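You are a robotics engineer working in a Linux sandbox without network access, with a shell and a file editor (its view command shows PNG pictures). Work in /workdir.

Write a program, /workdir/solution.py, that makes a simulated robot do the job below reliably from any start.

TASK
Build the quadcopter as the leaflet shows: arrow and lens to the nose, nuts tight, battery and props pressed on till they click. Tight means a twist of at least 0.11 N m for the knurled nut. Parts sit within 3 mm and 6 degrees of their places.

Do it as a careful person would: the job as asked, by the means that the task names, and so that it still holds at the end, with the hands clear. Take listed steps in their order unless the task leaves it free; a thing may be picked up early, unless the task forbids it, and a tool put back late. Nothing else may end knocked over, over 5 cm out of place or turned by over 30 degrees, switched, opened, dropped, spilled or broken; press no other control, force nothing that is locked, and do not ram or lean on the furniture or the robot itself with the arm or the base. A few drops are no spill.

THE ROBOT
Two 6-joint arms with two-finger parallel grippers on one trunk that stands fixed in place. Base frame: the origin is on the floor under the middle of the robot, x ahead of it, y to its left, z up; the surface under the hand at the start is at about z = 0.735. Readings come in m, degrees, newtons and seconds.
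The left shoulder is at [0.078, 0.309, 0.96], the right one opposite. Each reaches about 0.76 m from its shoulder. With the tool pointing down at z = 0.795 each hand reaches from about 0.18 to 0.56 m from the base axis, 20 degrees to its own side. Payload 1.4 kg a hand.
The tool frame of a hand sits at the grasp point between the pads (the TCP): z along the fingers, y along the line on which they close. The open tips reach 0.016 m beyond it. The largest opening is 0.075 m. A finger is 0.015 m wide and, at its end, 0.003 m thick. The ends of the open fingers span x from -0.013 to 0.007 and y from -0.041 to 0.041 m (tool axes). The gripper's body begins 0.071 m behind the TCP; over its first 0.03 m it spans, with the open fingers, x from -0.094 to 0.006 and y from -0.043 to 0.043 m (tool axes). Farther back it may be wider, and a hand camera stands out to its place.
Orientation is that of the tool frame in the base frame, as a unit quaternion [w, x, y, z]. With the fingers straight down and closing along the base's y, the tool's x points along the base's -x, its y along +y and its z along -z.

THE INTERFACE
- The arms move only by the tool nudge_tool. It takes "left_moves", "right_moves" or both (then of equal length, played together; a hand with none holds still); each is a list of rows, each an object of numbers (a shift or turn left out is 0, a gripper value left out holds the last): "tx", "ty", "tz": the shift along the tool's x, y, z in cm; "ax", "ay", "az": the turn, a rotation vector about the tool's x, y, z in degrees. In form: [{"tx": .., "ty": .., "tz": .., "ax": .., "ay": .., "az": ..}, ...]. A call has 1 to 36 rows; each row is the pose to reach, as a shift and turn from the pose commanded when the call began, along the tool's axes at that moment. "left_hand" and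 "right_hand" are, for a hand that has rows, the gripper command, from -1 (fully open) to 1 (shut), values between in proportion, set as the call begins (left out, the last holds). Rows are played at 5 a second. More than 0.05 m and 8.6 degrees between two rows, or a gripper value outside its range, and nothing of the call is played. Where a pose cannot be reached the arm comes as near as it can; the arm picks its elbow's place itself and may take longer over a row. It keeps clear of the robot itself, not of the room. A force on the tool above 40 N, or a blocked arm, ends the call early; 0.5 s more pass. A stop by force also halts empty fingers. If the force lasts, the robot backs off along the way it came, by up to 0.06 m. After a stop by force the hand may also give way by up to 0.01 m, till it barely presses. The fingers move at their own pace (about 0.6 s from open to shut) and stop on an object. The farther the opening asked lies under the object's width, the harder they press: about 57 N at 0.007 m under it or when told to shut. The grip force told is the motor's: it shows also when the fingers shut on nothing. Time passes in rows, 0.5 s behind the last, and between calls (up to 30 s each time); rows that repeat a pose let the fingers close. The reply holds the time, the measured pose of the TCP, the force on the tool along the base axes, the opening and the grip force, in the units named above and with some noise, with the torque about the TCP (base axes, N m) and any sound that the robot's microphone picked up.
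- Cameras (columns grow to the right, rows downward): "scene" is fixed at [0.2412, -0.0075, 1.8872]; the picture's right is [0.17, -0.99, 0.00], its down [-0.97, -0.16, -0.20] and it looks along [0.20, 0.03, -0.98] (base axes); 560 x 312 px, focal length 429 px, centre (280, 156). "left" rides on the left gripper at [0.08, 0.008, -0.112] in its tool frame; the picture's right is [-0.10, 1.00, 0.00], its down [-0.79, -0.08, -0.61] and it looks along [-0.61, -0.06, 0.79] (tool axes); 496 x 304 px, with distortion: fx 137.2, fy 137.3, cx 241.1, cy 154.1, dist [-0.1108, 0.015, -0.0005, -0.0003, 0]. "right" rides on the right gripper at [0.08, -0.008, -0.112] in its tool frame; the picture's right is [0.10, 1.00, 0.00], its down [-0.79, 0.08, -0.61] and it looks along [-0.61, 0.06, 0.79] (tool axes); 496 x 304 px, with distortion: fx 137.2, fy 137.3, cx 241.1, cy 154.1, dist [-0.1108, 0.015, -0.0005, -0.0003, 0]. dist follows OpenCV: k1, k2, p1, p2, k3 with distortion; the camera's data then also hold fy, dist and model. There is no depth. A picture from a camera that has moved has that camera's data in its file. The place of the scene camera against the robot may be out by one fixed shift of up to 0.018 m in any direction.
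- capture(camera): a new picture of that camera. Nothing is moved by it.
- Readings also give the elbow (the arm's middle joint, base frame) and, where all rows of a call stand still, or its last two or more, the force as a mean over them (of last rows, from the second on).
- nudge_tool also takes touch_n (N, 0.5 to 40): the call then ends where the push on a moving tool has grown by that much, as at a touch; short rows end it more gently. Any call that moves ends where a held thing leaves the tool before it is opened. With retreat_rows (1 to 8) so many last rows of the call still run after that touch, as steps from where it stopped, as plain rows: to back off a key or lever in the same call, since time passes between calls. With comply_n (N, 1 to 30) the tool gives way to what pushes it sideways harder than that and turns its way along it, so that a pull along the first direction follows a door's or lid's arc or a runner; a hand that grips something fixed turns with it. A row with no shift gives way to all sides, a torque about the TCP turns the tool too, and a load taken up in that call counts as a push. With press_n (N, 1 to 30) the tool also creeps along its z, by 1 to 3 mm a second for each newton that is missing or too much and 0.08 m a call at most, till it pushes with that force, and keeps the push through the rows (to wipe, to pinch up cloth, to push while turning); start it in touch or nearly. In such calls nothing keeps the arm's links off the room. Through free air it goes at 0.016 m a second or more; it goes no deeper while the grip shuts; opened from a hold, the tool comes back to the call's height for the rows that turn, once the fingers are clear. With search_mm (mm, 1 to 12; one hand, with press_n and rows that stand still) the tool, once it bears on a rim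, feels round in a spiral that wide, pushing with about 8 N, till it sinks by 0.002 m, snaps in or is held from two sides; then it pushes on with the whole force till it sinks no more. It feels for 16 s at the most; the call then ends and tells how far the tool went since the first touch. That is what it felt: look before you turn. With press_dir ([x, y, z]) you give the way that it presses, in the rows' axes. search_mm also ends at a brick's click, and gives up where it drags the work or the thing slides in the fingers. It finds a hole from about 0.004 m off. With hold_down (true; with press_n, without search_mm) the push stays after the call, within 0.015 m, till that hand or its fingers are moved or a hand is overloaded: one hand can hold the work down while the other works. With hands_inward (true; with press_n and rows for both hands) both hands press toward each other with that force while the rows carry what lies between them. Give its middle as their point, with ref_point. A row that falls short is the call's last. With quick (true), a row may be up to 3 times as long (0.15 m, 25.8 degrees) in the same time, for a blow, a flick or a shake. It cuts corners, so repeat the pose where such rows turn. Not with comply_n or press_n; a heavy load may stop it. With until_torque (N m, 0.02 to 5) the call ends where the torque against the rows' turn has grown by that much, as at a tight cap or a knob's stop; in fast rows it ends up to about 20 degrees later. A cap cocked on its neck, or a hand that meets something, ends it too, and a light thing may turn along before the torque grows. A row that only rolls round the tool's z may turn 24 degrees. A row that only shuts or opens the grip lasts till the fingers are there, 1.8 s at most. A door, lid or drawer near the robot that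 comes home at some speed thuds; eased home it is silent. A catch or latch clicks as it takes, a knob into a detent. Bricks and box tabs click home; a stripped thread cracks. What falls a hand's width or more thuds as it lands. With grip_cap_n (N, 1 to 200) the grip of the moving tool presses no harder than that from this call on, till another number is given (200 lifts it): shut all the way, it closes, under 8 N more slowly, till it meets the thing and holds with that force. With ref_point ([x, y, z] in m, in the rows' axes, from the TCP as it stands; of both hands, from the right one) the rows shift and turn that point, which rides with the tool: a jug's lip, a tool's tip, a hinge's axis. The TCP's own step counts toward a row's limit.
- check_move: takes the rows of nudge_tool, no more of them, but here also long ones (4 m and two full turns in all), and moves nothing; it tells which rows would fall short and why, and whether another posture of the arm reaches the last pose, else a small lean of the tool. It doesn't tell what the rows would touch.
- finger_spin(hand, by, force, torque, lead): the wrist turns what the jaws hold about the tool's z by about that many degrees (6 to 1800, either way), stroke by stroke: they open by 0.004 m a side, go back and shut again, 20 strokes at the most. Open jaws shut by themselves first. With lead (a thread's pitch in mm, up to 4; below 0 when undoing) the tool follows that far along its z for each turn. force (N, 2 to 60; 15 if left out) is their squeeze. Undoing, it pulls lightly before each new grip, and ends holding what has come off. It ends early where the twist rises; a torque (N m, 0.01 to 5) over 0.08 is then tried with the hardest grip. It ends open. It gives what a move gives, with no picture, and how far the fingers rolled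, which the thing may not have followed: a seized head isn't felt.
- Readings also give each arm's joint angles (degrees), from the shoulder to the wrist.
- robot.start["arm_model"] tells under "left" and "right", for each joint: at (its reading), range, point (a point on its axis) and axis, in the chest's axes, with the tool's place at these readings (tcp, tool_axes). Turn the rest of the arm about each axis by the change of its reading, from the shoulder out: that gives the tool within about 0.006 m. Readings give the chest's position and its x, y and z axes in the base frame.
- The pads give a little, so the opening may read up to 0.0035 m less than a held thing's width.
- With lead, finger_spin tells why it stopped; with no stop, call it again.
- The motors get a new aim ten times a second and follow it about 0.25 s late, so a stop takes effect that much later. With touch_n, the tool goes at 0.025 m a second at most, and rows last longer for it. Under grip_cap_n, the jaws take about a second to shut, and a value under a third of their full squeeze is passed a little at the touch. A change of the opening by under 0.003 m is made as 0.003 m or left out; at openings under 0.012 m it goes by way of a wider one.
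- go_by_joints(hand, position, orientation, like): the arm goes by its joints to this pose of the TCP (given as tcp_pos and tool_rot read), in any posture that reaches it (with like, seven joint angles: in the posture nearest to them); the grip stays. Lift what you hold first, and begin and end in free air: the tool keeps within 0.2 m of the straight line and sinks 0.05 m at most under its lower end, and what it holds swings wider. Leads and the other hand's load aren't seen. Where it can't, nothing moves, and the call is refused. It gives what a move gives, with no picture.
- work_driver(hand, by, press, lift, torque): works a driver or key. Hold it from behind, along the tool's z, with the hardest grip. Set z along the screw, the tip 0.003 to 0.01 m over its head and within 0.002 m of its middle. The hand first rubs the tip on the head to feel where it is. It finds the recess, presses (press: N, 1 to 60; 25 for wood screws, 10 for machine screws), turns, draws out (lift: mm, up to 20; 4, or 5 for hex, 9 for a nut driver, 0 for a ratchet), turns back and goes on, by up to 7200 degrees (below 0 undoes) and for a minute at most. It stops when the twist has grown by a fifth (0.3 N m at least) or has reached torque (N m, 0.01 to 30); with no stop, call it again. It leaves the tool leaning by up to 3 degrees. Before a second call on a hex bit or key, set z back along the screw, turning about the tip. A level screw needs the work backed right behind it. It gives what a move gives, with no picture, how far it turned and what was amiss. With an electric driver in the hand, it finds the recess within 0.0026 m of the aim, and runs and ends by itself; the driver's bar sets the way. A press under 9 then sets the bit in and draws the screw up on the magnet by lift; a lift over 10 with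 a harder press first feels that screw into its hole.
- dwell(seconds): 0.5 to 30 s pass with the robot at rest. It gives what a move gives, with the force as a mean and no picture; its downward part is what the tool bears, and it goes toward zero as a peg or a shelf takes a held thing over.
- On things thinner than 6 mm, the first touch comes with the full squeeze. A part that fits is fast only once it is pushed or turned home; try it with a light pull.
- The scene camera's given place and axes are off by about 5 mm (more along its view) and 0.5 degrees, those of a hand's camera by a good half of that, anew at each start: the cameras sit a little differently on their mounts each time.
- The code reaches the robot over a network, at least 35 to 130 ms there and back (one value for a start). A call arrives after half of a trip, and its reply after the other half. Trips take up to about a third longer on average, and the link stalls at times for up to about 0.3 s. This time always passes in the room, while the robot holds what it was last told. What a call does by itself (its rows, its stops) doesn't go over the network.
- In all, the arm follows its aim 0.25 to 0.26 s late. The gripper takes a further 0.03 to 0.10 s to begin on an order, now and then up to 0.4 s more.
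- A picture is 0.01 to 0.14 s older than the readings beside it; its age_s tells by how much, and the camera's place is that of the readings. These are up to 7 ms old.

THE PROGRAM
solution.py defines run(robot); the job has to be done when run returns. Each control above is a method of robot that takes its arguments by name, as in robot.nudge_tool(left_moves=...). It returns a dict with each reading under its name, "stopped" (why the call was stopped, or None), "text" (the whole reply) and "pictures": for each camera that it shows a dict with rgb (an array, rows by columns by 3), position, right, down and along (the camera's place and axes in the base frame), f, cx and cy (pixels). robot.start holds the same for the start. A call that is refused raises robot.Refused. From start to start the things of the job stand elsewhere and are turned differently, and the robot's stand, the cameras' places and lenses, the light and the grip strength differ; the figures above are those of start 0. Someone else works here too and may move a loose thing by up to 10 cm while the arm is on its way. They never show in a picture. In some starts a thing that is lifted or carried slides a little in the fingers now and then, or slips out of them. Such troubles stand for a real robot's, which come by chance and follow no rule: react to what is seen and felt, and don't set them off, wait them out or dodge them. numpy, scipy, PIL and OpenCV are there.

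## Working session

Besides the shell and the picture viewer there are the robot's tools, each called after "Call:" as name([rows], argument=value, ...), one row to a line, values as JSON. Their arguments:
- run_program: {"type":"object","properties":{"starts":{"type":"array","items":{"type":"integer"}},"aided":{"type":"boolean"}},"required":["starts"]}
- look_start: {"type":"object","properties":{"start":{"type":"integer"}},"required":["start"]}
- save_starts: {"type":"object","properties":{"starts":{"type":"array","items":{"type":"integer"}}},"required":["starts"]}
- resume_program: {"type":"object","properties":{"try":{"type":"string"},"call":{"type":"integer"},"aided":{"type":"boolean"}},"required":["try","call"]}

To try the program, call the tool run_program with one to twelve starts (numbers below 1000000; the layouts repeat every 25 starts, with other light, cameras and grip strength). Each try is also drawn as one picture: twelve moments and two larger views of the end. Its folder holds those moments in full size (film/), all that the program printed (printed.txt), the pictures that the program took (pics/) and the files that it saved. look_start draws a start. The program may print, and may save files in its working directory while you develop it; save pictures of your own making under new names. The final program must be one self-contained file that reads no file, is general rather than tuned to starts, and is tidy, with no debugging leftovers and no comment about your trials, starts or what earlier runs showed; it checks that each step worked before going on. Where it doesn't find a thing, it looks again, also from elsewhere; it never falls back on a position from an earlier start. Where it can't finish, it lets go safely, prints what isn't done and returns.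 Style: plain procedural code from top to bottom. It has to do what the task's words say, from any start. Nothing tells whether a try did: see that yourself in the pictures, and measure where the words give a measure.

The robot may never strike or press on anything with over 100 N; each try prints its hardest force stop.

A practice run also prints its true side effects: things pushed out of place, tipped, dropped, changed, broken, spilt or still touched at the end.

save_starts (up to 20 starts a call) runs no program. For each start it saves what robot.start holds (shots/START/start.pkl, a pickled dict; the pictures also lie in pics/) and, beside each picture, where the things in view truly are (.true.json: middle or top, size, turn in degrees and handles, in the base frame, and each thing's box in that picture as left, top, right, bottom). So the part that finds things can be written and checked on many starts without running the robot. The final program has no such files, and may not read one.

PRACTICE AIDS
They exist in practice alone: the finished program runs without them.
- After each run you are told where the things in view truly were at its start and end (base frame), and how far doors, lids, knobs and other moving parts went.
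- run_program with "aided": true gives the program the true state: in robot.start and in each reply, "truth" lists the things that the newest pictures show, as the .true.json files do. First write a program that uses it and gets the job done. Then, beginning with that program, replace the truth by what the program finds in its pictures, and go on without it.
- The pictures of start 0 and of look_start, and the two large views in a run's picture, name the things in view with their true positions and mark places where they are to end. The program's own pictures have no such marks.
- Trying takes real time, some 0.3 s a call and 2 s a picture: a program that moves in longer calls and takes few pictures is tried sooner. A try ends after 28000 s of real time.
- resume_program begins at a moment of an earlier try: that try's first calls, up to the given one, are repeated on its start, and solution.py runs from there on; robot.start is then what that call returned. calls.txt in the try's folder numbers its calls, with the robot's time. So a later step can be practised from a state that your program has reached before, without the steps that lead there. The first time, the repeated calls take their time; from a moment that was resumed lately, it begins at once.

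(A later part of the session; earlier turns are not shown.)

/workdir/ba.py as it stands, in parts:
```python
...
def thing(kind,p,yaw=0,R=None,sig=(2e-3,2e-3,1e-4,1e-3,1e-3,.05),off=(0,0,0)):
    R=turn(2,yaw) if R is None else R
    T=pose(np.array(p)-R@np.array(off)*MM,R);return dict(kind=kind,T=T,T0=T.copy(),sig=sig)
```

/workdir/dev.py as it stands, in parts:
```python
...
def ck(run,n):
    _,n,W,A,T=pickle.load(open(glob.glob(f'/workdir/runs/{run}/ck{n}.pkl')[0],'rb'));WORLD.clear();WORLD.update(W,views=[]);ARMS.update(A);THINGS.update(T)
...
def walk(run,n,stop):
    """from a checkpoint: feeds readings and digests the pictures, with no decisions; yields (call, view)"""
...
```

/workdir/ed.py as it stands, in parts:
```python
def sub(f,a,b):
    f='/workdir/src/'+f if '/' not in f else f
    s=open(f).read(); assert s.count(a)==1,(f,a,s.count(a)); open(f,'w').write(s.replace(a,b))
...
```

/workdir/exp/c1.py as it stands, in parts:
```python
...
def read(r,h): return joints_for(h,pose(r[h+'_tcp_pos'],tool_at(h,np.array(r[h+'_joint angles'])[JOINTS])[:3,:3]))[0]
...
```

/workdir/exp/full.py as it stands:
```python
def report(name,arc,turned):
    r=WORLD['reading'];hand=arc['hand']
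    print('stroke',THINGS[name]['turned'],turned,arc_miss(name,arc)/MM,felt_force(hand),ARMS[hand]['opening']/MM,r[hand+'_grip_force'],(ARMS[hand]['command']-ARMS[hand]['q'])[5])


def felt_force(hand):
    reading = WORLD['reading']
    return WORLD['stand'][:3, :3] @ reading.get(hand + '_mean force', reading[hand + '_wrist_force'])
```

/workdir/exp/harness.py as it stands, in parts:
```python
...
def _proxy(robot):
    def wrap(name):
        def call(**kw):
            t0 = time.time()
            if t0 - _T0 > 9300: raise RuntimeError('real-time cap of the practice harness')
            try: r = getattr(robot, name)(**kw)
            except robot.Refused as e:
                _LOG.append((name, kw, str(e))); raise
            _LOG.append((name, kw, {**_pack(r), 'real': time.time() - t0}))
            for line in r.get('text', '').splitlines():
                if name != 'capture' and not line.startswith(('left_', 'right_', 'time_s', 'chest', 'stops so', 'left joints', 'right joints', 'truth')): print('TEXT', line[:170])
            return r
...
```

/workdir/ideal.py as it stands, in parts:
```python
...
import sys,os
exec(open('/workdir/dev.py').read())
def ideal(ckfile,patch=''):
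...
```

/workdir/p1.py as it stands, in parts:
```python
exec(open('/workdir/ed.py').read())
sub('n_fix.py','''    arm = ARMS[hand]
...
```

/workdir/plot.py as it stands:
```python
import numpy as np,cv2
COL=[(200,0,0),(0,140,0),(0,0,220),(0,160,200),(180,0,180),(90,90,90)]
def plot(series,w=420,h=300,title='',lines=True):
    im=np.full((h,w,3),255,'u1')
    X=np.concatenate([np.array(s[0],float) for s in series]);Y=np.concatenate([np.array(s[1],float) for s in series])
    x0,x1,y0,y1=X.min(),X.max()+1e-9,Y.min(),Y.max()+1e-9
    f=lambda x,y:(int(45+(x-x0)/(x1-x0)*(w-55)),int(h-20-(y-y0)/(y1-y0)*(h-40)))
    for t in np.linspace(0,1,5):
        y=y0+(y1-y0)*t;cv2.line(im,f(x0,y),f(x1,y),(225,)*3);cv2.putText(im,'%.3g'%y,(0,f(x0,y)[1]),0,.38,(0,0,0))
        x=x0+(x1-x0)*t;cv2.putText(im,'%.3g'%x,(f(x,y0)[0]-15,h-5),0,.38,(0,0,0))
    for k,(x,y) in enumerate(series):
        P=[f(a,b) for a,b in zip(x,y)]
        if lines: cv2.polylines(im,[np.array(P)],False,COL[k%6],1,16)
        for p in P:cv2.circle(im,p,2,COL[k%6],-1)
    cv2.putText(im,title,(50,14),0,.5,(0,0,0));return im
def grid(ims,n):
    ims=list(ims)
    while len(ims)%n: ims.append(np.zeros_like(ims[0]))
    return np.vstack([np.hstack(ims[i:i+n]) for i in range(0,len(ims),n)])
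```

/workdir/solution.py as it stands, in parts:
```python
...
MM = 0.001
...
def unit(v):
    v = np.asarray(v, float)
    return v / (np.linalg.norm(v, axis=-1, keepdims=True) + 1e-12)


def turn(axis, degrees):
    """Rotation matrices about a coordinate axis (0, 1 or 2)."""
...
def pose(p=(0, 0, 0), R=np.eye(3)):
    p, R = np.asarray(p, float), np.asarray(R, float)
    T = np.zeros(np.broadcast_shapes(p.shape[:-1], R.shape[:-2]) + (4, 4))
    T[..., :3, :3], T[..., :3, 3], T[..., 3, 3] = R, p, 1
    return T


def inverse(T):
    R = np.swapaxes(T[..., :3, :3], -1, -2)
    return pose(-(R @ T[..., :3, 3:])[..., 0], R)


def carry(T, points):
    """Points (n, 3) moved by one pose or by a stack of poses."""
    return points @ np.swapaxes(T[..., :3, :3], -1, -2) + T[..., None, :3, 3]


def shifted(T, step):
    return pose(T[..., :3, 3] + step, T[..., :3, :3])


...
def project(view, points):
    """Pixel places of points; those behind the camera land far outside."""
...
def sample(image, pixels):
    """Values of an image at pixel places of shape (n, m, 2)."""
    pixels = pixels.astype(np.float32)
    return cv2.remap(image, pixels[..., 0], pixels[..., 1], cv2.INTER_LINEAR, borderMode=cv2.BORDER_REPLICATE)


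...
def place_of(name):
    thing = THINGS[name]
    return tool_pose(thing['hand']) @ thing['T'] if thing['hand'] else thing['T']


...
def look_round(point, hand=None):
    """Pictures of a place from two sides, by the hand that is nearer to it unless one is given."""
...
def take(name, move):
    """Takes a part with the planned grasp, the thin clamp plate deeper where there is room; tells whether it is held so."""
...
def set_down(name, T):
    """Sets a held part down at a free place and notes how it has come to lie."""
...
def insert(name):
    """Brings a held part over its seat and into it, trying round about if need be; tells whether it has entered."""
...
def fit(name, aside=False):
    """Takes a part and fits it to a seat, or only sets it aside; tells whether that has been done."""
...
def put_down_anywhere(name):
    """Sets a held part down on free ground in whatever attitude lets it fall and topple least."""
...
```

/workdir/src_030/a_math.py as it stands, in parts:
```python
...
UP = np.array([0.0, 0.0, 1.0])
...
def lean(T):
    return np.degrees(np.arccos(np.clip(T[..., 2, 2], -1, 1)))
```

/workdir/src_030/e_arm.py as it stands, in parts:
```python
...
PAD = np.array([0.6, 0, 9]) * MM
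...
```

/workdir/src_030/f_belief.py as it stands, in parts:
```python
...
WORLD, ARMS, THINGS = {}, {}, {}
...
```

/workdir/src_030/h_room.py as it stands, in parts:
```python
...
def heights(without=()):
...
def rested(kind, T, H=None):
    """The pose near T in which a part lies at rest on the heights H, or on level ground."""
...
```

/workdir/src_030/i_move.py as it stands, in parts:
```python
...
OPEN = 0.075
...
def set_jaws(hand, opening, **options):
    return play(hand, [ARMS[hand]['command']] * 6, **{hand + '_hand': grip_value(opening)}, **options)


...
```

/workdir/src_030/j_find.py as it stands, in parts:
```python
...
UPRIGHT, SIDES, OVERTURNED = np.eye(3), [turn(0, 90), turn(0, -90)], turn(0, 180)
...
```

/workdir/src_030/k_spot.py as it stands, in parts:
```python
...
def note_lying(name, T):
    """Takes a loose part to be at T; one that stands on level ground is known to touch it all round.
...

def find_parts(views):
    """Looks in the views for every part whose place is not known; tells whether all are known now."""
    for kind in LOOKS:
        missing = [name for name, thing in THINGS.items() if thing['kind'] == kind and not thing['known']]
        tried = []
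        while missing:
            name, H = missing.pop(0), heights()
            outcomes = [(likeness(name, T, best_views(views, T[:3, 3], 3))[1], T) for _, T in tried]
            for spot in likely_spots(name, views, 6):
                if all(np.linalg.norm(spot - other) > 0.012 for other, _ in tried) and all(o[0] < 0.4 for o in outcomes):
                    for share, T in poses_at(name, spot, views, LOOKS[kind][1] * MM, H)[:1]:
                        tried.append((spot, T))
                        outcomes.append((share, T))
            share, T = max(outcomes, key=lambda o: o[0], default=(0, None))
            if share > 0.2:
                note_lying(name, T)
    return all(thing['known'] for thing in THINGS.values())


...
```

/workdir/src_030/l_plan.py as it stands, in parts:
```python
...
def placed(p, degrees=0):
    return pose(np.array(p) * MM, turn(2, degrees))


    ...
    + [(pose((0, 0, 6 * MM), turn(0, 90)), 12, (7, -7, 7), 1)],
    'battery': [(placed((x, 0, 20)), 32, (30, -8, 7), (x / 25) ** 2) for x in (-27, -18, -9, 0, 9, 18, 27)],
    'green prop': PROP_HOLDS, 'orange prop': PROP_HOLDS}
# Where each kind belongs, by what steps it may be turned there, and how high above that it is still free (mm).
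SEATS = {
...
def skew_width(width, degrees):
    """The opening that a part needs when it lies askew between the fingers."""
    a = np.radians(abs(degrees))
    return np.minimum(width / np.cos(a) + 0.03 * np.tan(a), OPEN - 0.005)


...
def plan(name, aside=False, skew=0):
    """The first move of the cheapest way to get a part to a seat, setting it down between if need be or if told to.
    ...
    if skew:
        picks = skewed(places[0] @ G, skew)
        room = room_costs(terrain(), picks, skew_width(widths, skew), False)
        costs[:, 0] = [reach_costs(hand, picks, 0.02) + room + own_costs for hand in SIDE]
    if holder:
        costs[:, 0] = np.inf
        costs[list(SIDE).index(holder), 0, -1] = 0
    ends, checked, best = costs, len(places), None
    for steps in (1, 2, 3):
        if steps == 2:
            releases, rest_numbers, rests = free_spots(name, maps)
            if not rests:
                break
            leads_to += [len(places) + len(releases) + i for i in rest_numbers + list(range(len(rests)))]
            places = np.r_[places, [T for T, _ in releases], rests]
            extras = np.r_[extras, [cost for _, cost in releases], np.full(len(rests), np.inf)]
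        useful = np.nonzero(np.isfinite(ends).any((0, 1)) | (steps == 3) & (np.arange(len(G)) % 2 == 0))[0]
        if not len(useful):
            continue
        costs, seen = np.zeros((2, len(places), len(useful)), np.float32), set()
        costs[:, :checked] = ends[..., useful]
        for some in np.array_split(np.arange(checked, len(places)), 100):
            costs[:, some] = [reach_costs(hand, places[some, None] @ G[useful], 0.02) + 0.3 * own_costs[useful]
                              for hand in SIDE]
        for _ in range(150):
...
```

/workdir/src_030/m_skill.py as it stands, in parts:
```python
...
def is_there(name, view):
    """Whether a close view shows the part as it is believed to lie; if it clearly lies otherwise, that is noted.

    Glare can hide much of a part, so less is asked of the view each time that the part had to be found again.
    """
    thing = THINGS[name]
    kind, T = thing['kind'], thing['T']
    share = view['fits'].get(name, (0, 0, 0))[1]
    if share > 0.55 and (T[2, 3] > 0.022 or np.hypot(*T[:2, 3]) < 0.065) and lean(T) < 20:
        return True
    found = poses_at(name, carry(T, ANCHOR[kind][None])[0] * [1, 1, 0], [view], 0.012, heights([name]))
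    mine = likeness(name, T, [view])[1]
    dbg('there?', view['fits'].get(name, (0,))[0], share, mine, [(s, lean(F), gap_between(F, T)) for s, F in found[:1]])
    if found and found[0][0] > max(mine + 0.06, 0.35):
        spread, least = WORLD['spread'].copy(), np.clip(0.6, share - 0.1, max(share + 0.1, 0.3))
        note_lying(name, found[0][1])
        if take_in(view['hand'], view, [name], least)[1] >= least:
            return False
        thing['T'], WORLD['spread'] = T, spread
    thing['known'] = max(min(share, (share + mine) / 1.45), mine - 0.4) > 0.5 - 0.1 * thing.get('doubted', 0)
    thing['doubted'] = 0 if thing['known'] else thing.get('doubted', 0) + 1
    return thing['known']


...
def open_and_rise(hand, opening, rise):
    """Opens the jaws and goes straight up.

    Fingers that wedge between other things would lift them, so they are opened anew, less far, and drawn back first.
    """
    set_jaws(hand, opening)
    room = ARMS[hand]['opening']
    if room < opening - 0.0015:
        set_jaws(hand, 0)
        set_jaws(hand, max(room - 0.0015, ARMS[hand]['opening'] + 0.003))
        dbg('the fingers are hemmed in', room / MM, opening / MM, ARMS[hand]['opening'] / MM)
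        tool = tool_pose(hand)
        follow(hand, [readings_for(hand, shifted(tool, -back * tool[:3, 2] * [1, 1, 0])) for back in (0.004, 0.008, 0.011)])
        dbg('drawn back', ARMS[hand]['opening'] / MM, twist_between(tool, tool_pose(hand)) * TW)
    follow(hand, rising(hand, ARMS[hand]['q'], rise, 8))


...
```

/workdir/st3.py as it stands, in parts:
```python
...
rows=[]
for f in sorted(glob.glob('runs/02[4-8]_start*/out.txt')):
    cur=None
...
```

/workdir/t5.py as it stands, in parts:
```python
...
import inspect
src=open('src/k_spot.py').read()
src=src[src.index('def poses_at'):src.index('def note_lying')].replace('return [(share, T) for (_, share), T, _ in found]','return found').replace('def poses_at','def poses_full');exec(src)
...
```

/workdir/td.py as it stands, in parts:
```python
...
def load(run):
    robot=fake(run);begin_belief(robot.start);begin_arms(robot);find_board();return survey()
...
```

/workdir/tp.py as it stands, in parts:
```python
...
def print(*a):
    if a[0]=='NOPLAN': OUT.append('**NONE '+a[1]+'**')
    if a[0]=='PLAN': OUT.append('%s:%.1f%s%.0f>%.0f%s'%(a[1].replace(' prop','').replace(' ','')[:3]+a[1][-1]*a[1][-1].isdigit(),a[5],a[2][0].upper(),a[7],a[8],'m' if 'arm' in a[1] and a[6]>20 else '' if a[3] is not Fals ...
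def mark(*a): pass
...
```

View /workdir/v/a.png

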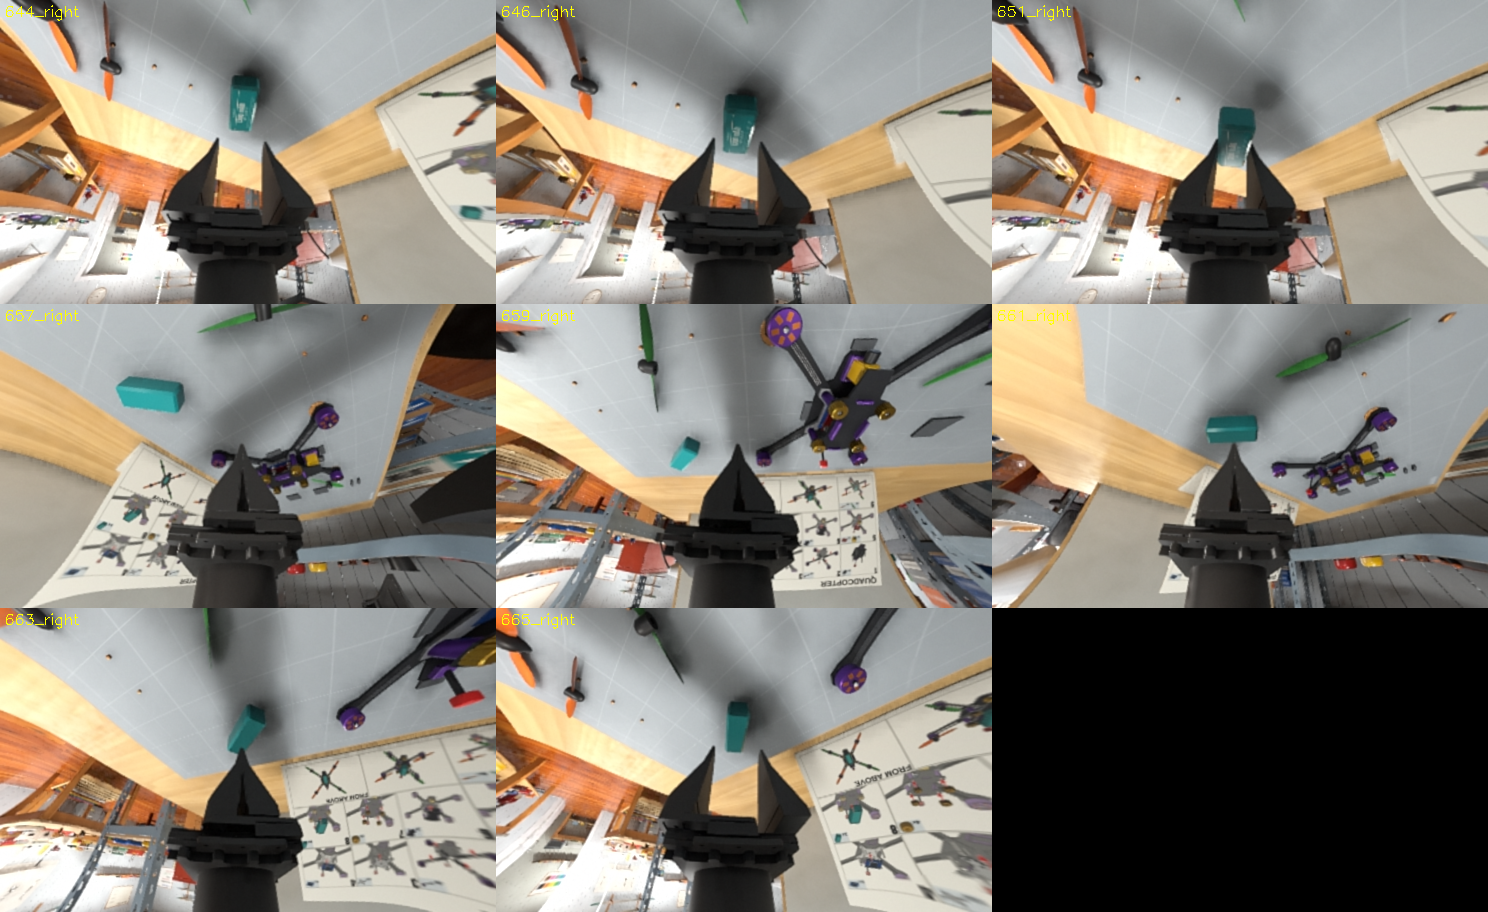

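```bash
cd /workdir && grep -n -A4 -i "battery" src/c_parts.py | cut -c1-200; sed -n '/^LOOKS/,/^$/p' src/j_find.py | cut -c1-200; sed -n 1,22p src/l_plan.py | cut -c1-200; sed -n '/^def insert/,$p' src/m_skill.py | cut -c1-170; grep -n "WEIGHT_AT =" -A3 src/*.py | cut -c1-200; python3 tr.py 11 | grep -i batt
```

```text
100:    'battery': bevelled('teal', 36, 16, 28, 3),
101-    'green prop': prop_solids('green', -17.7),
102-    'orange prop': prop_solids('orange', 17.7)}.items()}
LOOKS = {
    'battery': ('teal', 20, 180, [UPRIGHT, SIDES[0]]),
    'driver': ('blue', 20, 90, [UPRIGHT, OVERTURNED]),
    'autopilot': ('red', 20, 360, [UPRIGHT, OVERTURNED]),
    'camera': ('yellow', 15, 360, [UPRIGHT, OVERTURNED, turn(1, 90)] + SIDES),
    'deck': ('purple', 55, 360, [UPRIGHT, OVERTURNED] + SIDES),
    'arm': ('purple', 15, 360, [UPRIGHT] + SIDES),
    'green prop': ('green', 50, 360, [UPRIGHT, SIDES[0], turn(1, 13) @ OVERTURNED]),
    'orange prop': ('orange', 50, 360, [UPRIGHT, SIDES[0], turn(1, 13) @ OVERTURNED]),
    'nut': ('brass', 12, 180, [UPRIGHT, SIDES[0]]),
    'clamp': ('silver', 120, 90, [UPRIGHT])}
ANCHOR = {kind: np.array([ARM_LENGTH * MM * (kind == 'arm'), 0, 0.01]) for kind in KIT}



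# ---------------------------------------------------------------- planning how to take a part and where to put it

def spun(p, degrees):
    return pose(R=turn(2, degrees)) @ pose(np.array(p) * MM)


def placed(p, degrees=0):
    return pose(np.array(p) * MM, turn(2, degrees))


def circuit_holds(width):
    return [(spun((x, 0, 3.6), a), width, (30, -3, 4), abs(x) / 100 + (abs(x) > 12))
            for x in (-15, -12, -6, 0, 6, 12, 15) for a in (0, 90)]


# Ways to hold each kind: the middle between the pads (they close along its y), the width there, how far from that
# middle the fingertips may go sideways, down and up (mm), and a cost.
PROP_HOLDS = ([(placed((0, 0, 8.5), a), 14.4, (6.6, -7, 10), abs(a) / 200) for a in range(-45, 46, 15)]
              + [(placed((0, 0, 11), a), 14.4, (6.6, low, 8), cost) for a in range(60, 121, 15)
                 for low, cost in ((-3.4, .4), (-2, 1.5))]
def insert(name):
    """Brings a held part over its seat and into it, trying round about if need be; tells whether it has entered."""
    hand, kind, astray = THINGS[name]['hand'], THINGS[name]['kind'], True
    for i, offset in enumerate(TRIES[:6] if 'prop' in kind else TRIES):
        if astray and not hover_over(name, SEATS[kind][2]):
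            return False
        view, top = look(hand), goal_of(name, SEATS[kind][2])
        dbg(' seen', view['fits'][name], view['fits']['board'], offset)
        aim = shifted(top, turn(2, heading(top[:3, 3] - view['T'][:3, 3]))[:, :2] @ offset)
        astray = not aim_at(name, shifted(aim, -0.003 * unit(rubbing_ways(name)[1])) if 'prop' in kind and i else aim)
        if astray:
            set_command(hand)
            continue
        for firmness in (0.3, 0.8):
            if is_held(name) and height_over(name, top) > -0.003:
                turn_shoulder(hand, -height_over(name, top) - 0.005, firmness)
                dbg('  dipped', twist_between(top, place_of(name)) * TW, felt_force(hand))
        if is_held(name) and height_over(name, top) > 0.005:
            dbg('something else is in the way')
            return False
        if is_held(name) and height_over(name, top) > -0.003:
            note_blocked(name, top)
            if 'prop' in kind:
                rub(name, goal_of(name, SEATS[kind][2]), aim[:3, 3])
        if not is_held(name) or has_entered(name, top):
            return is_held(name)
        turn_shoulder(hand, 0.005 - height_over(name, top), 0.1)
        astray = 'prop' in kind or lean(inverse(top) @ place_of(name)) > 2.2
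    return False
src/h_room.py:119:WEIGHT_AT = {kind: SHAPES[kind]['middle'] * [0, 0, 0.9] + [0.066 * (kind == 'arm'), 0, 0] for kind in KIT}
src/h_room.py-120-
src/h_room.py-121-
src/h_room.py-122-def rested(kind, T, H=None):
   clip-in battery [0.505, -0.353, 0.761] [0.032, 0.072, 0.028] 31.0 0 [0.747, 0.775] {}
```

```bash
cd /workdir && sed -n '/^def bevelled/,/^$/p' src/*.py | head -12; sed -n '/^def digest/,/^def /p' src/g_see.py | head -45 | cut -c1-160; sed -n '/^def find_board/,/^def /p' src/j_find.py | cut -c1-160 | head -40; sed -n 12,36p src/f_belief.py | cut -c1-170; grep -n -A3 "^def grip_value" src/*.py; python3 - <<'E'
import cv2,numpy as np
ims=[]
for n,(x,y) in [('644_right',(245,103)),('657_right',(150,92)),('659_right',(190,150)),('661_right',(240,125)),('663_right',(247,122)),('665_right',(242,118))]:
    im=cv2.imread(f'runs/030_start211/pics/{n}.png')[y-40:y+40,x-40:x+40];im=cv2.resize(im,None,fx=3,fy=3,interpolation=cv2.INTER_CUBIC);cv2.putText(im,n,(4,16),0,.5,(0,255,255),1);ims.append(im)
cv2.imwrite('v/a.png',np.hstack(ims))
E
```

```text
def bevelled(colour, x, y, height, c):
    wide = mirrored([(-x, y - c), (c - x, y), (x - c, y), (x, y - c)])
    narrow = mirrored([(c - x, y - c - .01), (c - x + .01, y - c), (x - c - .01, y - c), (x - c, y - c - .01)])
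    return [loft(colour, narrow, 0, wide, c), slab(colour, wide, c, height - c),
            loft(colour, wide, height - c, narrow, height)]

def digest(hand, picture):
    """Lets one picture of a hand's camera correct the belief; gives the picture as a view."""
    view = make_view(picture)
    note_motion(hand, joints_for(hand, view['T'] @ inverse(ARMS[hand]['given_mount'])))
    view.update(T=camera_pose(hand), hand=hand, fits={}, load=[held_by(hand)])
    balance(view, scene_now(hand))
    eye = view['T'][:3, 3]
    near = sorted((np.linalg.norm(place_of(name)[:3, 3] - eye), name) for name, thing in THINGS.items()
                  if thing['known'] and thing['hand'] in (None, hand))
    fixed = ['board'] + [name for far, name in near if THINGS[name]['placed'] and far < 0.4]
    view['fits']['fingers'] = take_in(hand, view, ['fingers'], 0.5)
    view['fits']['board'] = take_in_fitted(hand, view, fixed)
    for far, name in near:
        if THINGS[name]['hand']:
            view['fits'][name] = take_in_load(hand, view, name)
        elif far < 0.33 and name not in fixed:
            view['fits'][name] = take_in(hand, view, [name], 0.5)
    view['scene'] = scene_now(hand)
    return view
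def find_board():
    """Points a hand at the middle of the table, and at other places if need be, till the board is found."""
    for x, y in ((0, 0), (0, 0), (-0.06, -0.1), (-0.06, 0.1), (0.05, 0.1), (0.05, -0.1)):
        hand = 'right' if ARMS['right']['q'][0] < PARKED[0] + 6 else 'left'
        WORLD['bare'] = np.full(MAP_SIZE, 0.07, np.float32)
        q = viewing_angles(hand, np.array([x, y, 0]), 0.16, terrain(), least_tilt=10)
        if q is not None and travel(hand, q) and locate_board(hand):
            del WORLD['bare']
            return True
    return False


def survey(shift=0.0):
def spreads(mm, degrees):
    return np.r_[np.broadcast_to(mm, 3) * MM, np.radians(np.broadcast_to(degrees, 3))]


def begin_belief(start):
    """Sets up the filter; the board is first taken to lie straight ahead."""
    WORLD.update(stand=pose((-0.53, 0, -0.747)), board=np.eye(4), reading=start, views=[], clicks=0)
    first = [spreads((100, 100, 3), (.3, .3, 1.5))]
    for i, hand in enumerate(SIDE):
        ARMS[hand] = {'slot': 6 + PER_ARM * i, 'errors': np.zeros(PER_ARM), 'q': read_angles(hand, start),
                      'opening': start[hand + '_opening']}
        given = inverse(tool_at(hand, ARMS[hand]['q'])) @ make_view(start['pictures'][hand])['T']
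        ARMS[hand].update(given_mount=given, mount=given)
        first += [[1.5, 1.5, 1.5, 2, 2.5, 4], DRIFT_SPREAD, [0, .15, .15, .6, .6, 1], spreads(3, .5), [.25]]
    THINGS.clear()
    for kind, count in KIT.items():
        for i in range(count):
            THINGS[kind if count == 1 else f'{kind} {i + 1}'] = {
                'kind': kind, 'slot': 6 + 2 * PER_ARM + 6 * len(THINGS), 'T': np.eye(4), 'hand': None,
                'known': False, 'placed': False}
    WORLD['spread'] = np.diag(np.concatenate(first + [np.zeros(6 * len(THINGS))]) ** 2)


def read_angles(hand, reading):
    turned = tool_at(hand, np.array(reading[hand + '_joint angles'])[JOINTS])[:3, :3]
src/i_move.py:154:def grip_value(opening):
src/i_move.py-155-    return float(np.clip(1 - 2 * opening / OPEN, -1, 1))
src/i_move.py-156-
src/i_move.py-157-
```

View /workdir/v/a.png

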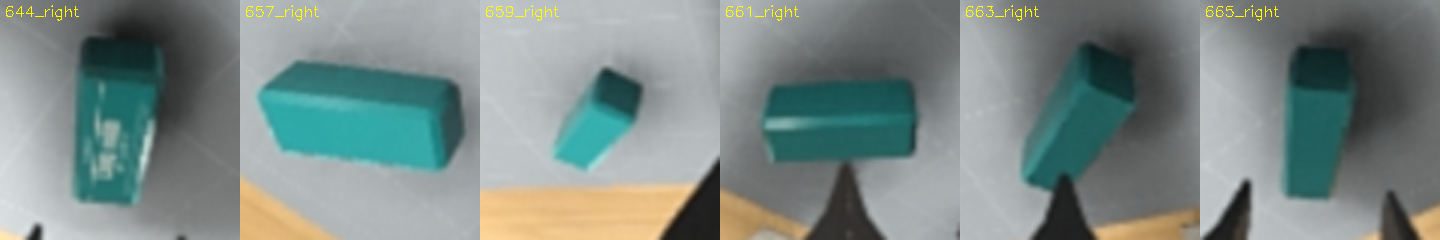

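```bash
cd /workdir && cp solution.py final_030.py && sed -n '/^def walk/,/^def /p' dev.py | cut -c1-220; cat > /tmp/lab.py <<'E'
import re,sys
exec(open('/workdir/dev.py').read())
dbg=lambda *a:None
def ratio(view,T,a):
    F=T@pose((0,0,.014),turn(0,a));h=14 if a%180==0 else 16
    pts=np.insert(np.mgrid[-20:21:1.,-7:8:1.].reshape(2,-1).T,2,h,1)*MM
    facing=unit(view['T'][:3,3]-carry(F,pts.mean(0)[None])[0])@F[:3,2]
    rgb=sample(view['image'],project(view,carry(F,pts)));r=rgb[:,0]/(rgb[:,1]+.01)
    return facing,np.percentile(r,90),np.percentile(r,15)
for d in sorted(glob.glob('/workdir/runs/02[5-9]_*'))[int(sys.argv[1])::2]:
    run=d.split('/')[-1];m=re.search(r'\[(\d+)\] MARK battery',open(d+'/out.txt').read())
    if not m: continue
    n=int(m.group(1))
    try:
        for k,view in enumerate(walk(run,n,n+3)):
            view=view[-1] if isinstance(view,tuple) else view
            T=place_of('battery');rs=[ratio(view,T,a) for a in (0,90,-90)]
            print(run[:3],run[9:],'%.2f'%view['fits'].get('battery',(0,0))[1],' | '.join('%.2f %.2f %.2f'%r for r in rs if r[0]>.15),flush=True);break
    except Exception as e: print(run,repr(e)[:80])
E
export OMP_NUM_THREADS=1 OPENBLAS_NUM_THREADS=1; (timeout 300 python3 /tmp/lab.py 0 > /tmp/l0.txt 2>&1 & timeout 300 python3 /tmp/lab.py 1 > /tmp/l1.txt 2>&1; wait); cat /tmp/l0.txt /tmp/l1.txt | sort -k5 -n | cut -c1-90
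```

```text
def walk(run,n,stop):
    """from a checkpoint: feeds readings and digests the pictures, with no decisions; yields (call, view)"""
    ck(run,n);log=fake(run).log
    for c in range(n+1,stop+1):
        name,kw,rep=log[c-1]
        if isinstance(rep,str): continue
        if name=='capture':
            h=kw['camera'];v=digest(h,unpack(rep)['pictures'][h]);WORLD['views']=WORLD['views'][-23:]+[v];yield c,v
        else: note_reading(rep)
025_start118 IndexError('index 1 is out of bounds for axis 1 with size 1')
025_start119 IndexError('index 1 is out of bounds for axis 1 with size 1')
025_start131 IndexError('index 1 is out of bounds for axis 1 with size 1')
025_start132 IndexError('index 1 is out of bounds for axis 1 with size 1')
026_start127 IndexError('index 1 is out of bounds for axis 1 with size 1')
026_start133 IndexError('index 1 is out of bounds for axis 1 with size 1')
026_start135 IndexError('index 1 is out of bounds for axis 1 with size 1')
026_start144 IndexError('index 1 is out of bounds for axis 1 with size 1')
026_start146 IndexError('index 1 is out of bounds for axis 1 with size 1')
026_start148 IndexError('index 1 is out of bounds for axis 1 with size 1')
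027_start137 IndexError('index 1 is out of bounds for axis 1 with size 1')
027_start138 IndexError('index 1 is out of bounds for axis 1 with size 1')
027_start143 IndexError('index 1 is out of bounds for axis 1 with size 1')
027_start155 IndexError('index 1 is out of bounds for axis 1 with size 1')
027_start156 IndexError('index 1 is out of bounds for axis 1 with size 1')
027_start157 IndexError('index 1 is out of bounds for axis 1 with size 1')
028_start130 IndexError('index 1 is out of bounds for axis 1 with size 1')
028_start152 IndexError('index 1 is out of bounds for axis 1 with size 1')
028_start158 IndexError('index 1 is out of bounds for axis 1 with size 1')
028_start160 IndexError('index 1 is out of bounds for axis 1 with size 1')
029_start163 IndexError('index 1 is out of bounds for axis 1 with size 1')
029_start168 IndexError('index 1 is out of bounds for axis 1 with size 1')
029_start169 IndexError('index 1 is out of bounds for axis 1 with size 1')
029_start171 IndexError('index 1 is out of bounds for axis 1 with size 1')
029_start173 IndexError('index 1 is out of bounds for axis 1 with size 1')
029_start182 IndexError('index 1 is out of bounds for axis 1 with size 1')
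```

```bash
cd /workdir && sed -n '/^def sample/,/^$/p' src/*.py; sed -i 's/rgb=sample(view\[.image.\],project(view,carry(F,pts)));r=rgb\[:,0\]\/(rgb\[:,1\]+.01)/rgb=sample(view["image"],project(view,carry(F,pts[None])))[0];r=rgb[:,0]\/(rgb[:,1]+.01)/; s/walk(run,n,n+3)/walk(run,n,n+7)/' /tmp/lab.py; export OMP_NUM_THREADS=1 OPENBLAS_NUM_THREADS=1; (timeout 300 python3 /tmp/lab.py 0 > /tmp/l0.txt 2>&1 & timeout 300 python3 /tmp/lab.py 1 > /tmp/l1.txt 2>&1; wait); cat /tmp/l0.txt /tmp/l1.txt | sort -k5 -n | cut -c1-70
```

```text
def sample(image, pixels):
    """Values of an image at pixel places of shape (n, m, 2)."""
    pixels = pixels.astype(np.float32)
    return cv2.remap(image, pixels[..., 0], pixels[..., 1], cv2.INTER_LINEAR, borderMode=cv2.BORDER_REPLICATE)

025 142 0.71 0.59 0.81 0.40
027 155 0.67 0.80 0.81 0.33
027 141 0.62 0.68 0.82 0.47
027 153 0.83 0.59 0.82 0.37
027 157 0.98 0.85 0.82 0.35
028 130 0.71 0.80 0.82 0.28
028 166 0.77 0.66 0.82 0.42
025 122 0.88 0.91 0.83 0.40
025 128 0.82 0.65 0.83 0.30
025 132 0.88 0.86 0.83 0.35
026 135 0.52 0.80 0.83 0.50
026 140 0.73 0.74 0.83 0.41
027 136 0.73 0.81 0.83 0.32
027 137 0.64 0.71 0.83 0.42
027 150 0.60 0.73 0.83 0.39
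028 172 0.90 0.90 0.83 0.32
029 182 1.00 0.85 0.83 0.39
029 192 0.59 0.60 0.83 0.45
025 118 0.79 0.77 0.84 0.55
025 125 0.63 0.72 0.84 0.43
026 133 0.70 0.63 0.84 0.49
026 134 0.65 0.95 0.84 0.45
026 167 0.55 0.58 0.84 0.47
027 147 0.90 0.92 0.84 0.33
027 151 0.84 0.67 0.84 0.48
028 175 0.65 0.73 0.84 0.37
029 165 0.67 0.73 0.84 0.41
029 169 0.42 0.72 0.84 0.57
029 173 0.59 0.62 0.84 0.60
025 119 0.50 0.72 0.85 0.49
025 124 0.99 0.76 0.85 0.49
025 131 0.53 0.71 0.85 0.59
026 127 0.65 0.80 0.85 0.42
026 144 0.49 0.72 0.85 0.52
027 156 0.60 0.72 0.85 0.54
028 126 0.91 0.66 0.85 0.47
028 152 0.58 0.80 0.85 0.43
026 148 0.44 0.64 0.86 0.56
027 138 0.49 0.77 0.86 0.41
027 143 0.83 0.78 0.86 0.51
028 149 0.92 0.78 0.86 0.48
028 159 0.61 0.97 0.86 0.49
028 160 0.66 0.80 0.86 0.48
029 163 0.53 0.75 0.86 0.48
029 168 0.90 0.74 0.86 0.60
026 146 0.97 0.35 0.87 0.59
028 158 0.80 0.60 0.87 0.62
029 171 0.95 0.33 0.87 0.64
029 179 0.71 0.47 0.87 0.61
029 184 0.71 0.96 0.87 0.44
029 220 0.70 0.48 0.87 0.60
025 129 0.84 0.48 0.88 0.59
026 139 0.83 0.55 0.89 0.60
026 154 0.82 0.45 0.89 0.65
028 164 0.80 0.57 0.90 0.67
029 174 0.10 0.77 1.25 0.99
```

```bash
cd /workdir && python3 - <<'E'
exec(open('/workdir/ed.py').read())
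sub('l_plan.py',"""    'battery': [(placed((x, 0, 20)), 32, (30, -8, 7), (x / 25) ** 2) for x in (-27, -18, -9, 0, 9, 18, 27)],
""","""    'battery': [(placed((x, 0, 20)), 32, (30, -8, 7), (x / 25) ** 2) for x in (-27, -18, -9, 0, 9, 18, 27)]
    + [(placed((0, 0, 14), 90), 72, (8, -7, 7), 12)],
""")
sub('l_plan.py',"0.03 * np.tan(a), OPEN - 0.005)","0.03 * np.tan(a), np.maximum(width, OPEN - 0.005))")
sub('m_skill.py',"""    set_jaws(hand, opening)
    room = ARMS[hand]['opening']
    if room < opening - 0.0015:
""","""    set_jaws(hand, opening)
    room = ARMS[hand]['opening']
    if room < min(opening, OPEN) - 0.0015:
""")
sub('m_skill.py',"""    thing['doubted'] = 0 if thing['known'] else thing.get('doubted', 0) + 1
    return thing['known']
""","""    thing['doubted'] = 0 if thing['known'] else thing.get('doubted', 0) + 1
    return thing['known'] and not (kind == 'battery' and has_rolled(name, view))
""")
sub('k_spot.py',"""def find_parts(views):
""",'''def label_shows(view, T):
    """Whether the top of a battery at T is printed (1) or bare (-1) in the view, or turned away from it (0)."""
    top = carry(T, np.insert(np.mgrid[-20:21, -7:8].T, 2, 28, -1) * MM)
    if unit(view['T'][:3, 3] - top.mean((0, 1))) @ T[:3, 2] < 0.3:
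        return 0
    red, green, _ = sample(view['image'], project(view, top)).T
    dbg('  label', lean(T), unit(view['T'][:3, 3] - top.mean((0, 1))) @ T[:3, 2], np.percentile(red / (green + 0.01), 90))
    return 1 if np.percentile(red / (green + 0.01), 90) > 0.68 else -1


def has_rolled(name, view):
    """Only its label tells a battery's long faces apart: whether it lies on another one than believed, which is noted."""
    poses = [THINGS[name]['T'] @ pose(0.014 * UP, turn(0, roll)) @ pose(-0.014 * UP) for roll in (0, 180, 90, -90)]
    best = np.argmax([label_shows(view, T) for T in poses])
    if best:
        note_lying(name, rested('battery', poses[best], heights([name])))
    return best > 0


def find_parts(views):
''')
E
sed -n '/^def headroom/,/^def /p' src/h_room.py | cut -c1-170; sed -n '/^def hand_points/,/^def /p' src/*.py | head -24 | cut -c1-170; sed -n '/^def set_jaws/,/^def /p' src/i_move.py | cut -c1-170; grep -n "^PAD" src/*.py; grep -n -A3 "^def carry" src/a_math.py
cat > /tmp/pl.py <<'E'
import re
exec(open('/workdir/dev.py').read())
dbg=lambda *a:None
for run in ('027_start136','029_start171','029_start165','029_start169'):
    n=int(re.search(r'\[(\d+)\] MARK battery',open(f'/workdir/runs/{run}/out.txt').read()).group(1))
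    for roll in (0,90,-90,180):
        ck(run,n);T=THINGS['battery']['T']@pose(.014*UP,turn(0,roll))@pose(-.014*UP);THINGS['battery']['T']=rested('battery',T,heights(['battery']))
        t=time.time();m=plan('battery')
        print(run,roll,m and (m['hand'],m['steps'],round(float(m['cost']),1),m['width'],round(180-lean(place_of('battery')@m['grasp'])),round(180-lean(m['to']@m['grasp'])),round(lean(m['to'])),(m['to'][:3,3]*1e3).round().tolist(),(carry(m['grasp'],PAD[None])[0]*1e3).round().tolist()),round(time.time()-t),flush=True)
E
timeout 400 python3 /tmp/pl.py
```

```text
def headroom(maps, T, opening, finger_mm=2, body_mm=8):
    """How far the hand at each tool pose could sink, keeping these distances sideways; for the body, also downward."""
    finger = FINGER_POINTS + np.multiply.outer(opening, [[0, 0.5, 0]])
    fingers, body = carry(T, np.concatenate([finger, finger * [1, -1, 1]], -2)), carry(T, BODY_POINTS)
    return np.minimum((fingers[..., 2] - height_at(maps[finger_mm], fingers)).min(-1),
                      (body[..., 2] - height_at(maps[body_mm], body)).min(-1) - 0.6 * body_mm * MM)


def wrist_over_table(T):
def set_jaws(hand, opening, **options):
    return play(hand, [ARMS[hand]['command']] * 6, **{hand + '_hand': grip_value(opening)}, **options)


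def look(hand):
src/e_arm.py:9:PAD = np.array([0.6, 0, 9]) * MM
49:def carry(T, points):
50-    """Points (n, 3) moved by one pose or by a stack of poses."""
51-    return points @ np.swapaxes(T[..., :3, :3], -1, -2) + T[..., None, :3, 3]
52-
027_start136 0 ('right', 1, 1.7, np.float64(0.032), 15, 15, 0, [-0.0, 1.0, 40.0], [0.0, 0.0, 20.0]) 0
027_start136 90 ('right', 2, 11.8, np.float64(0.07200000000000001), 10, 54, 26, [-110.0, 260.0, 6.0], [0.0, 0.0, 14.0]) 10
027_start136 -90 ('right', 2, 10.9, np.float64(0.07200000000000001), 50, 26, 14, [-150.0, 0.0, 3.0], [-0.0, -0.0, 16.0]) 11
027_start136 180 ('right', 3, 20.7, np.float64(0.07200000000000001), 10, 54, 116, [-153.0, 271.0, 25.0], [0.0, 0.0, 13.0]) 10
029_start171 0 ('right', 1, 5.9, np.float64(0.032), 55, 55, 0, [0.0, 0.0, 40.0], [-18.0, 0.0, 20.0]) 1
029_start171 90 ('right', 3, 22.3, np.float64(0.07200000000000001), 45, 45, 90, [-167.0, -70.0, 16.0], [0.0, 1.0, 12.0]) 1
029_start171 -90 ('right', 2, 12.9, np.float64(0.07200000000000001), 50, 40, 0, [-170.0, 20.0, 0.0], [-0.0, -0.0, 16.0]) 2
029_start171 180 None 1
029_start165 0 ('right', 1, 2.2, np.float64(0.032), 25, 25, 0, [-0.0, 0.0, 40.0], [0.0, 0.0, 21.0]) 0
029_start165 90 ('right', 3, 19.7, np.float64(0.07200000000000001), 20, 20, 90, [-172.0, 130.0, 16.0], [0.0, 0.0, 14.0]) 3
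029_start165 -90 ('right', 2, 11.3, np.float64(0.07200000000000001), 40, 36, 14, [-150.0, -20.0, 3.0], [-0.0, -1.0, 15.0]) 6
029_start165 180 None 2
029_start169 0 ('right', 1, 2.0, np.float64(0.032), 25, 25, 0, [-0.0, -0.0, 40.0], [0.0, 0.0, 21.0]) 0
029_start169 90 ('right', 3, 19.8, np.float64(0.07200000000000001), 0, 0, 90, [-142.0, -26.0, 16.0], [0.0, 0.0, 14.0]) 10
029_start169 -90 ('right', 2, 11.6, np.float64(0.07200000000000001), 35, 41, 14, [-150.0, 20.0, 3.0], [-0.0, -1.0, 15.0]) 6
029_start169 180 None 7
```

```bash
cd /workdir && python3 - <<'E'
exec(open('/workdir/ed.py').read())
sub('l_plan.py',"    for steps in (1, 2, 3):\n","    for steps in range(1, 5 if kind == 'battery' else 4):\n")
sub('l_plan.py',"(steps == 3) & (np.arange","(steps > 2) & (np.arange")
E
sed -i 's/for roll in (0,90,-90,180)/for roll in (0,180)/' /tmp/pl.py; timeout 400 python3 /tmp/pl.py
cat > exp/topple.py <<'E'


def _truth(tag):
    rep = [r for n, k, r in _LOG if not isinstance(r, str) and r.get('truth')][-1]
    T = place_of('battery')
    print('TRUTH', tag, [str({k: v for k, v in t.items() if k != 'box'})[:230] for t in rep['truth'] if 'battery' in str(t.get('name'))],
          'believed', carry(T, np.array([[0, 0, .014]]))[0] / MM, 'top', T[:3, 2])

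def build():
    global is_there, fasten, has_rolled
    name = 'battery'; thing = THINGS[name]; real = is_there; rolled = has_rolled
    def fake_fasten(name):
        print('WOULD FASTEN', ARMS[thing['hand']]['opening'] / MM); _truth('held'); thing['placed'] = True
    fasten = fake_fasten
    mark('battery')
    look_round(thing['T'][:3, 3]); _truth('before')
    moves = []
    for roll in (90, -90):
        T = thing['T']; thing['T'] = rested(name, T @ pose(.014 * UP, turn(0, roll)) @ pose(-.014 * UP), heights([name]))
        moves.append((plan(name), roll)); thing['T'] = T
    move, roll = min([m for m in moves if m[0]], key=lambda m: m[0]['cost'])
    R = pose(.014 * UP, turn(0, roll)) @ pose(-.014 * UP)
    move = {**move, 'grasp': R @ move['grasp'], 'to': shifted(move['to'] @ inverse(R), .002 * UP)}
    print('TOPPLE', roll, move['hand'], move['steps'], lean(move['to']))
    for _ in range(4):
        if take(name, move):
            is_there = lambda *a: True
            set_down(name, move['to']); is_there = real
            break
        print('take failed', thing['hand'])
        if thing['hand']: put_down_anywhere(name)
    _truth('toppled'); thing.pop('failed', None)
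    thing['known'] = False
    print('FIT', fit(name)); _truth('end')
E
./mk.sh "exp/full.py exp/topple.py"; grep -c . solution.py; python3 - <<'E'
import json,glob
f=glob.glob('/workdir/shots/11/**/*right.true.json',recursive=True)[0];d=json.load(open(f));print(str(d)[:500])
E
```

```text
027_start136 0 ('right', 1, 1.7, np.float64(0.032), 15, 15, 0, [-0.0, 1.0, 40.0], [0.0, 0.0, 20.0]) 0
027_start136 180 ('right', 3, 20.7, np.float64(0.07200000000000001), 10, 54, 116, [-153.0, 271.0, 25.0], [0.0, 0.0, 13.0]) 19
029_start171 0 ('right', 1, 5.9, np.float64(0.032), 55, 55, 0, [0.0, 0.0, 40.0], [-18.0, 0.0, 20.0]) 1
029_start171 180 None 2
029_start165 0 ('right', 1, 2.2, np.float64(0.032), 25, 25, 0, [-0.0, 0.0, 40.0], [0.0, 0.0, 21.0]) 0
029_start165 180 None 2
029_start169 0 ('right', 1, 2.0, np.float64(0.032), 25, 25, 0, [-0.0, -0.0, 40.0], [0.0, 0.0, 21.0]) 0
029_start169 180 None 11
2215
{'time_s': 0.0, 'things': [{'name': 'motor arm', 'centre': [0.305, 0.305, 0.762], 'size': [0.136, 0.029, 0.031], 'yaw': 90.0, 'tilt': 0, 'foot_top_z': [0.747, 0.778], 'box': [402, 106, 456, 125]}, {'name': 'motor arm', 'centre': [0.367, 0.305, 0.762], 'size': [0.136, 0.029, 0.031], 'yaw': 90.0, 'tilt': 0, 'foot_top_z': [0.747, 0.778], 'box': [388, 127, 430, 143]}, {'name': 'motor arm', 'centre': [0.457, 0.282, 0.762], 'size': [0.136, 0.029, 0.031], 'yaw': -130.0, 'tilt': 0, 'foot_top_z': [0.747,
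```

```bash
cd /workdir && python3 - <<'E'
exec(open('/workdir/ed.py').read())
sub('j_find.py',"'battery': ('teal', 20, 180, [UPRIGHT, SIDES[0]]),","'battery': ('teal', 20, 180, [UPRIGHT] + SIDES),")
E
sed -i 's/for roll in (0,180)/for roll in (90,-90,180)/' /tmp/pl.py; timeout 400 python3 /tmp/pl.py;  ./mk.sh "exp/full.py exp/topple.py"
```

```text
027_start136 90 ('right', 2, 11.8, np.float64(0.07200000000000001), 10, 54, 26, [-110.0, 260.0, 6.0], [0.0, 0.0, 14.0]) 21
027_start136 -90 ('right', 2, 10.9, np.float64(0.07200000000000001), 50, 26, 14, [-150.0, 0.0, 3.0], [-0.0, -0.0, 16.0]) 21
027_start136 180 ('right', 3, 20.1, np.float64(0.07200000000000001), 50, 40, 90, [-154.0, -31.0, 16.0], [-0.0, -1.0, 13.0]) 29
029_start171 90 ('right', 3, 22.3, np.float64(0.07200000000000001), 45, 45, 90, [-167.0, -70.0, 16.0], [0.0, 1.0, 12.0]) 3
029_start171 -90 ('right', 2, 12.9, np.float64(0.07200000000000001), 50, 40, 0, [-170.0, 20.0, 0.0], [-0.0, -0.0, 16.0]) 3
029_start171 180 ('right', 3, 22.2, np.float64(0.07200000000000001), 50, 40, 90, [-174.0, -31.0, 16.0], [-0.0, -1.0, 13.0]) 2
029_start165 90 ('right', 3, 19.7, np.float64(0.07200000000000001), 20, 20, 90, [-172.0, 130.0, 16.0], [0.0, 0.0, 14.0]) 5
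029_start165 -90 ('right', 2, 11.3, np.float64(0.07200000000000001), 40, 36, 14, [-150.0, -20.0, 3.0], [-0.0, -1.0, 15.0]) 12
029_start165 180 ('right', 3, 20.3, np.float64(0.07200000000000001), 50, 40, 90, [-169.0, -150.0, 16.0], [-0.0, -1.0, 13.0]) 7
029_start169 90 ('right', 3, 19.8, np.float64(0.07200000000000001), 0, 0, 90, [-142.0, -26.0, 16.0], [0.0, 0.0, 14.0]) 19
029_start169 -90 ('right', 2, 11.6, np.float64(0.07200000000000001), 35, 41, 14, [-150.0, 20.0, 3.0], [-0.0, -1.0, 15.0]) 13
029_start169 180 ('right', 3, 20.7, np.float64(0.07200000000000001), 40, 36, 104, [-167.0, -89.0, 22.0], [-0.0, -0.0, 12.0]) 8
```

```bash
cd /workdir && python3 - <<'E'
exec(open('/workdir/ed.py').read())
sub('l_plan.py',"    for steps in range(1, 5 if kind == 'battery' else 4):\n","    for steps in (1, 2, 3):\n")
sub('l_plan.py',"(steps > 2) & (np.arange","(steps == 3) & (np.arange")
E
sed -i 's/_T0 > 9300/_T0 > 1300/' exp/harness.py; ./mk.sh "exp/full.py exp/topple.py"; sed -i 's/_T0 > 1300/_T0 > 9300/' exp/harness.py; grep -n "_T0 > " solution.py
```

```text
2660:            if t0 - _T0 > 1300: raise RuntimeError('real-time cap of the practice harness')
```

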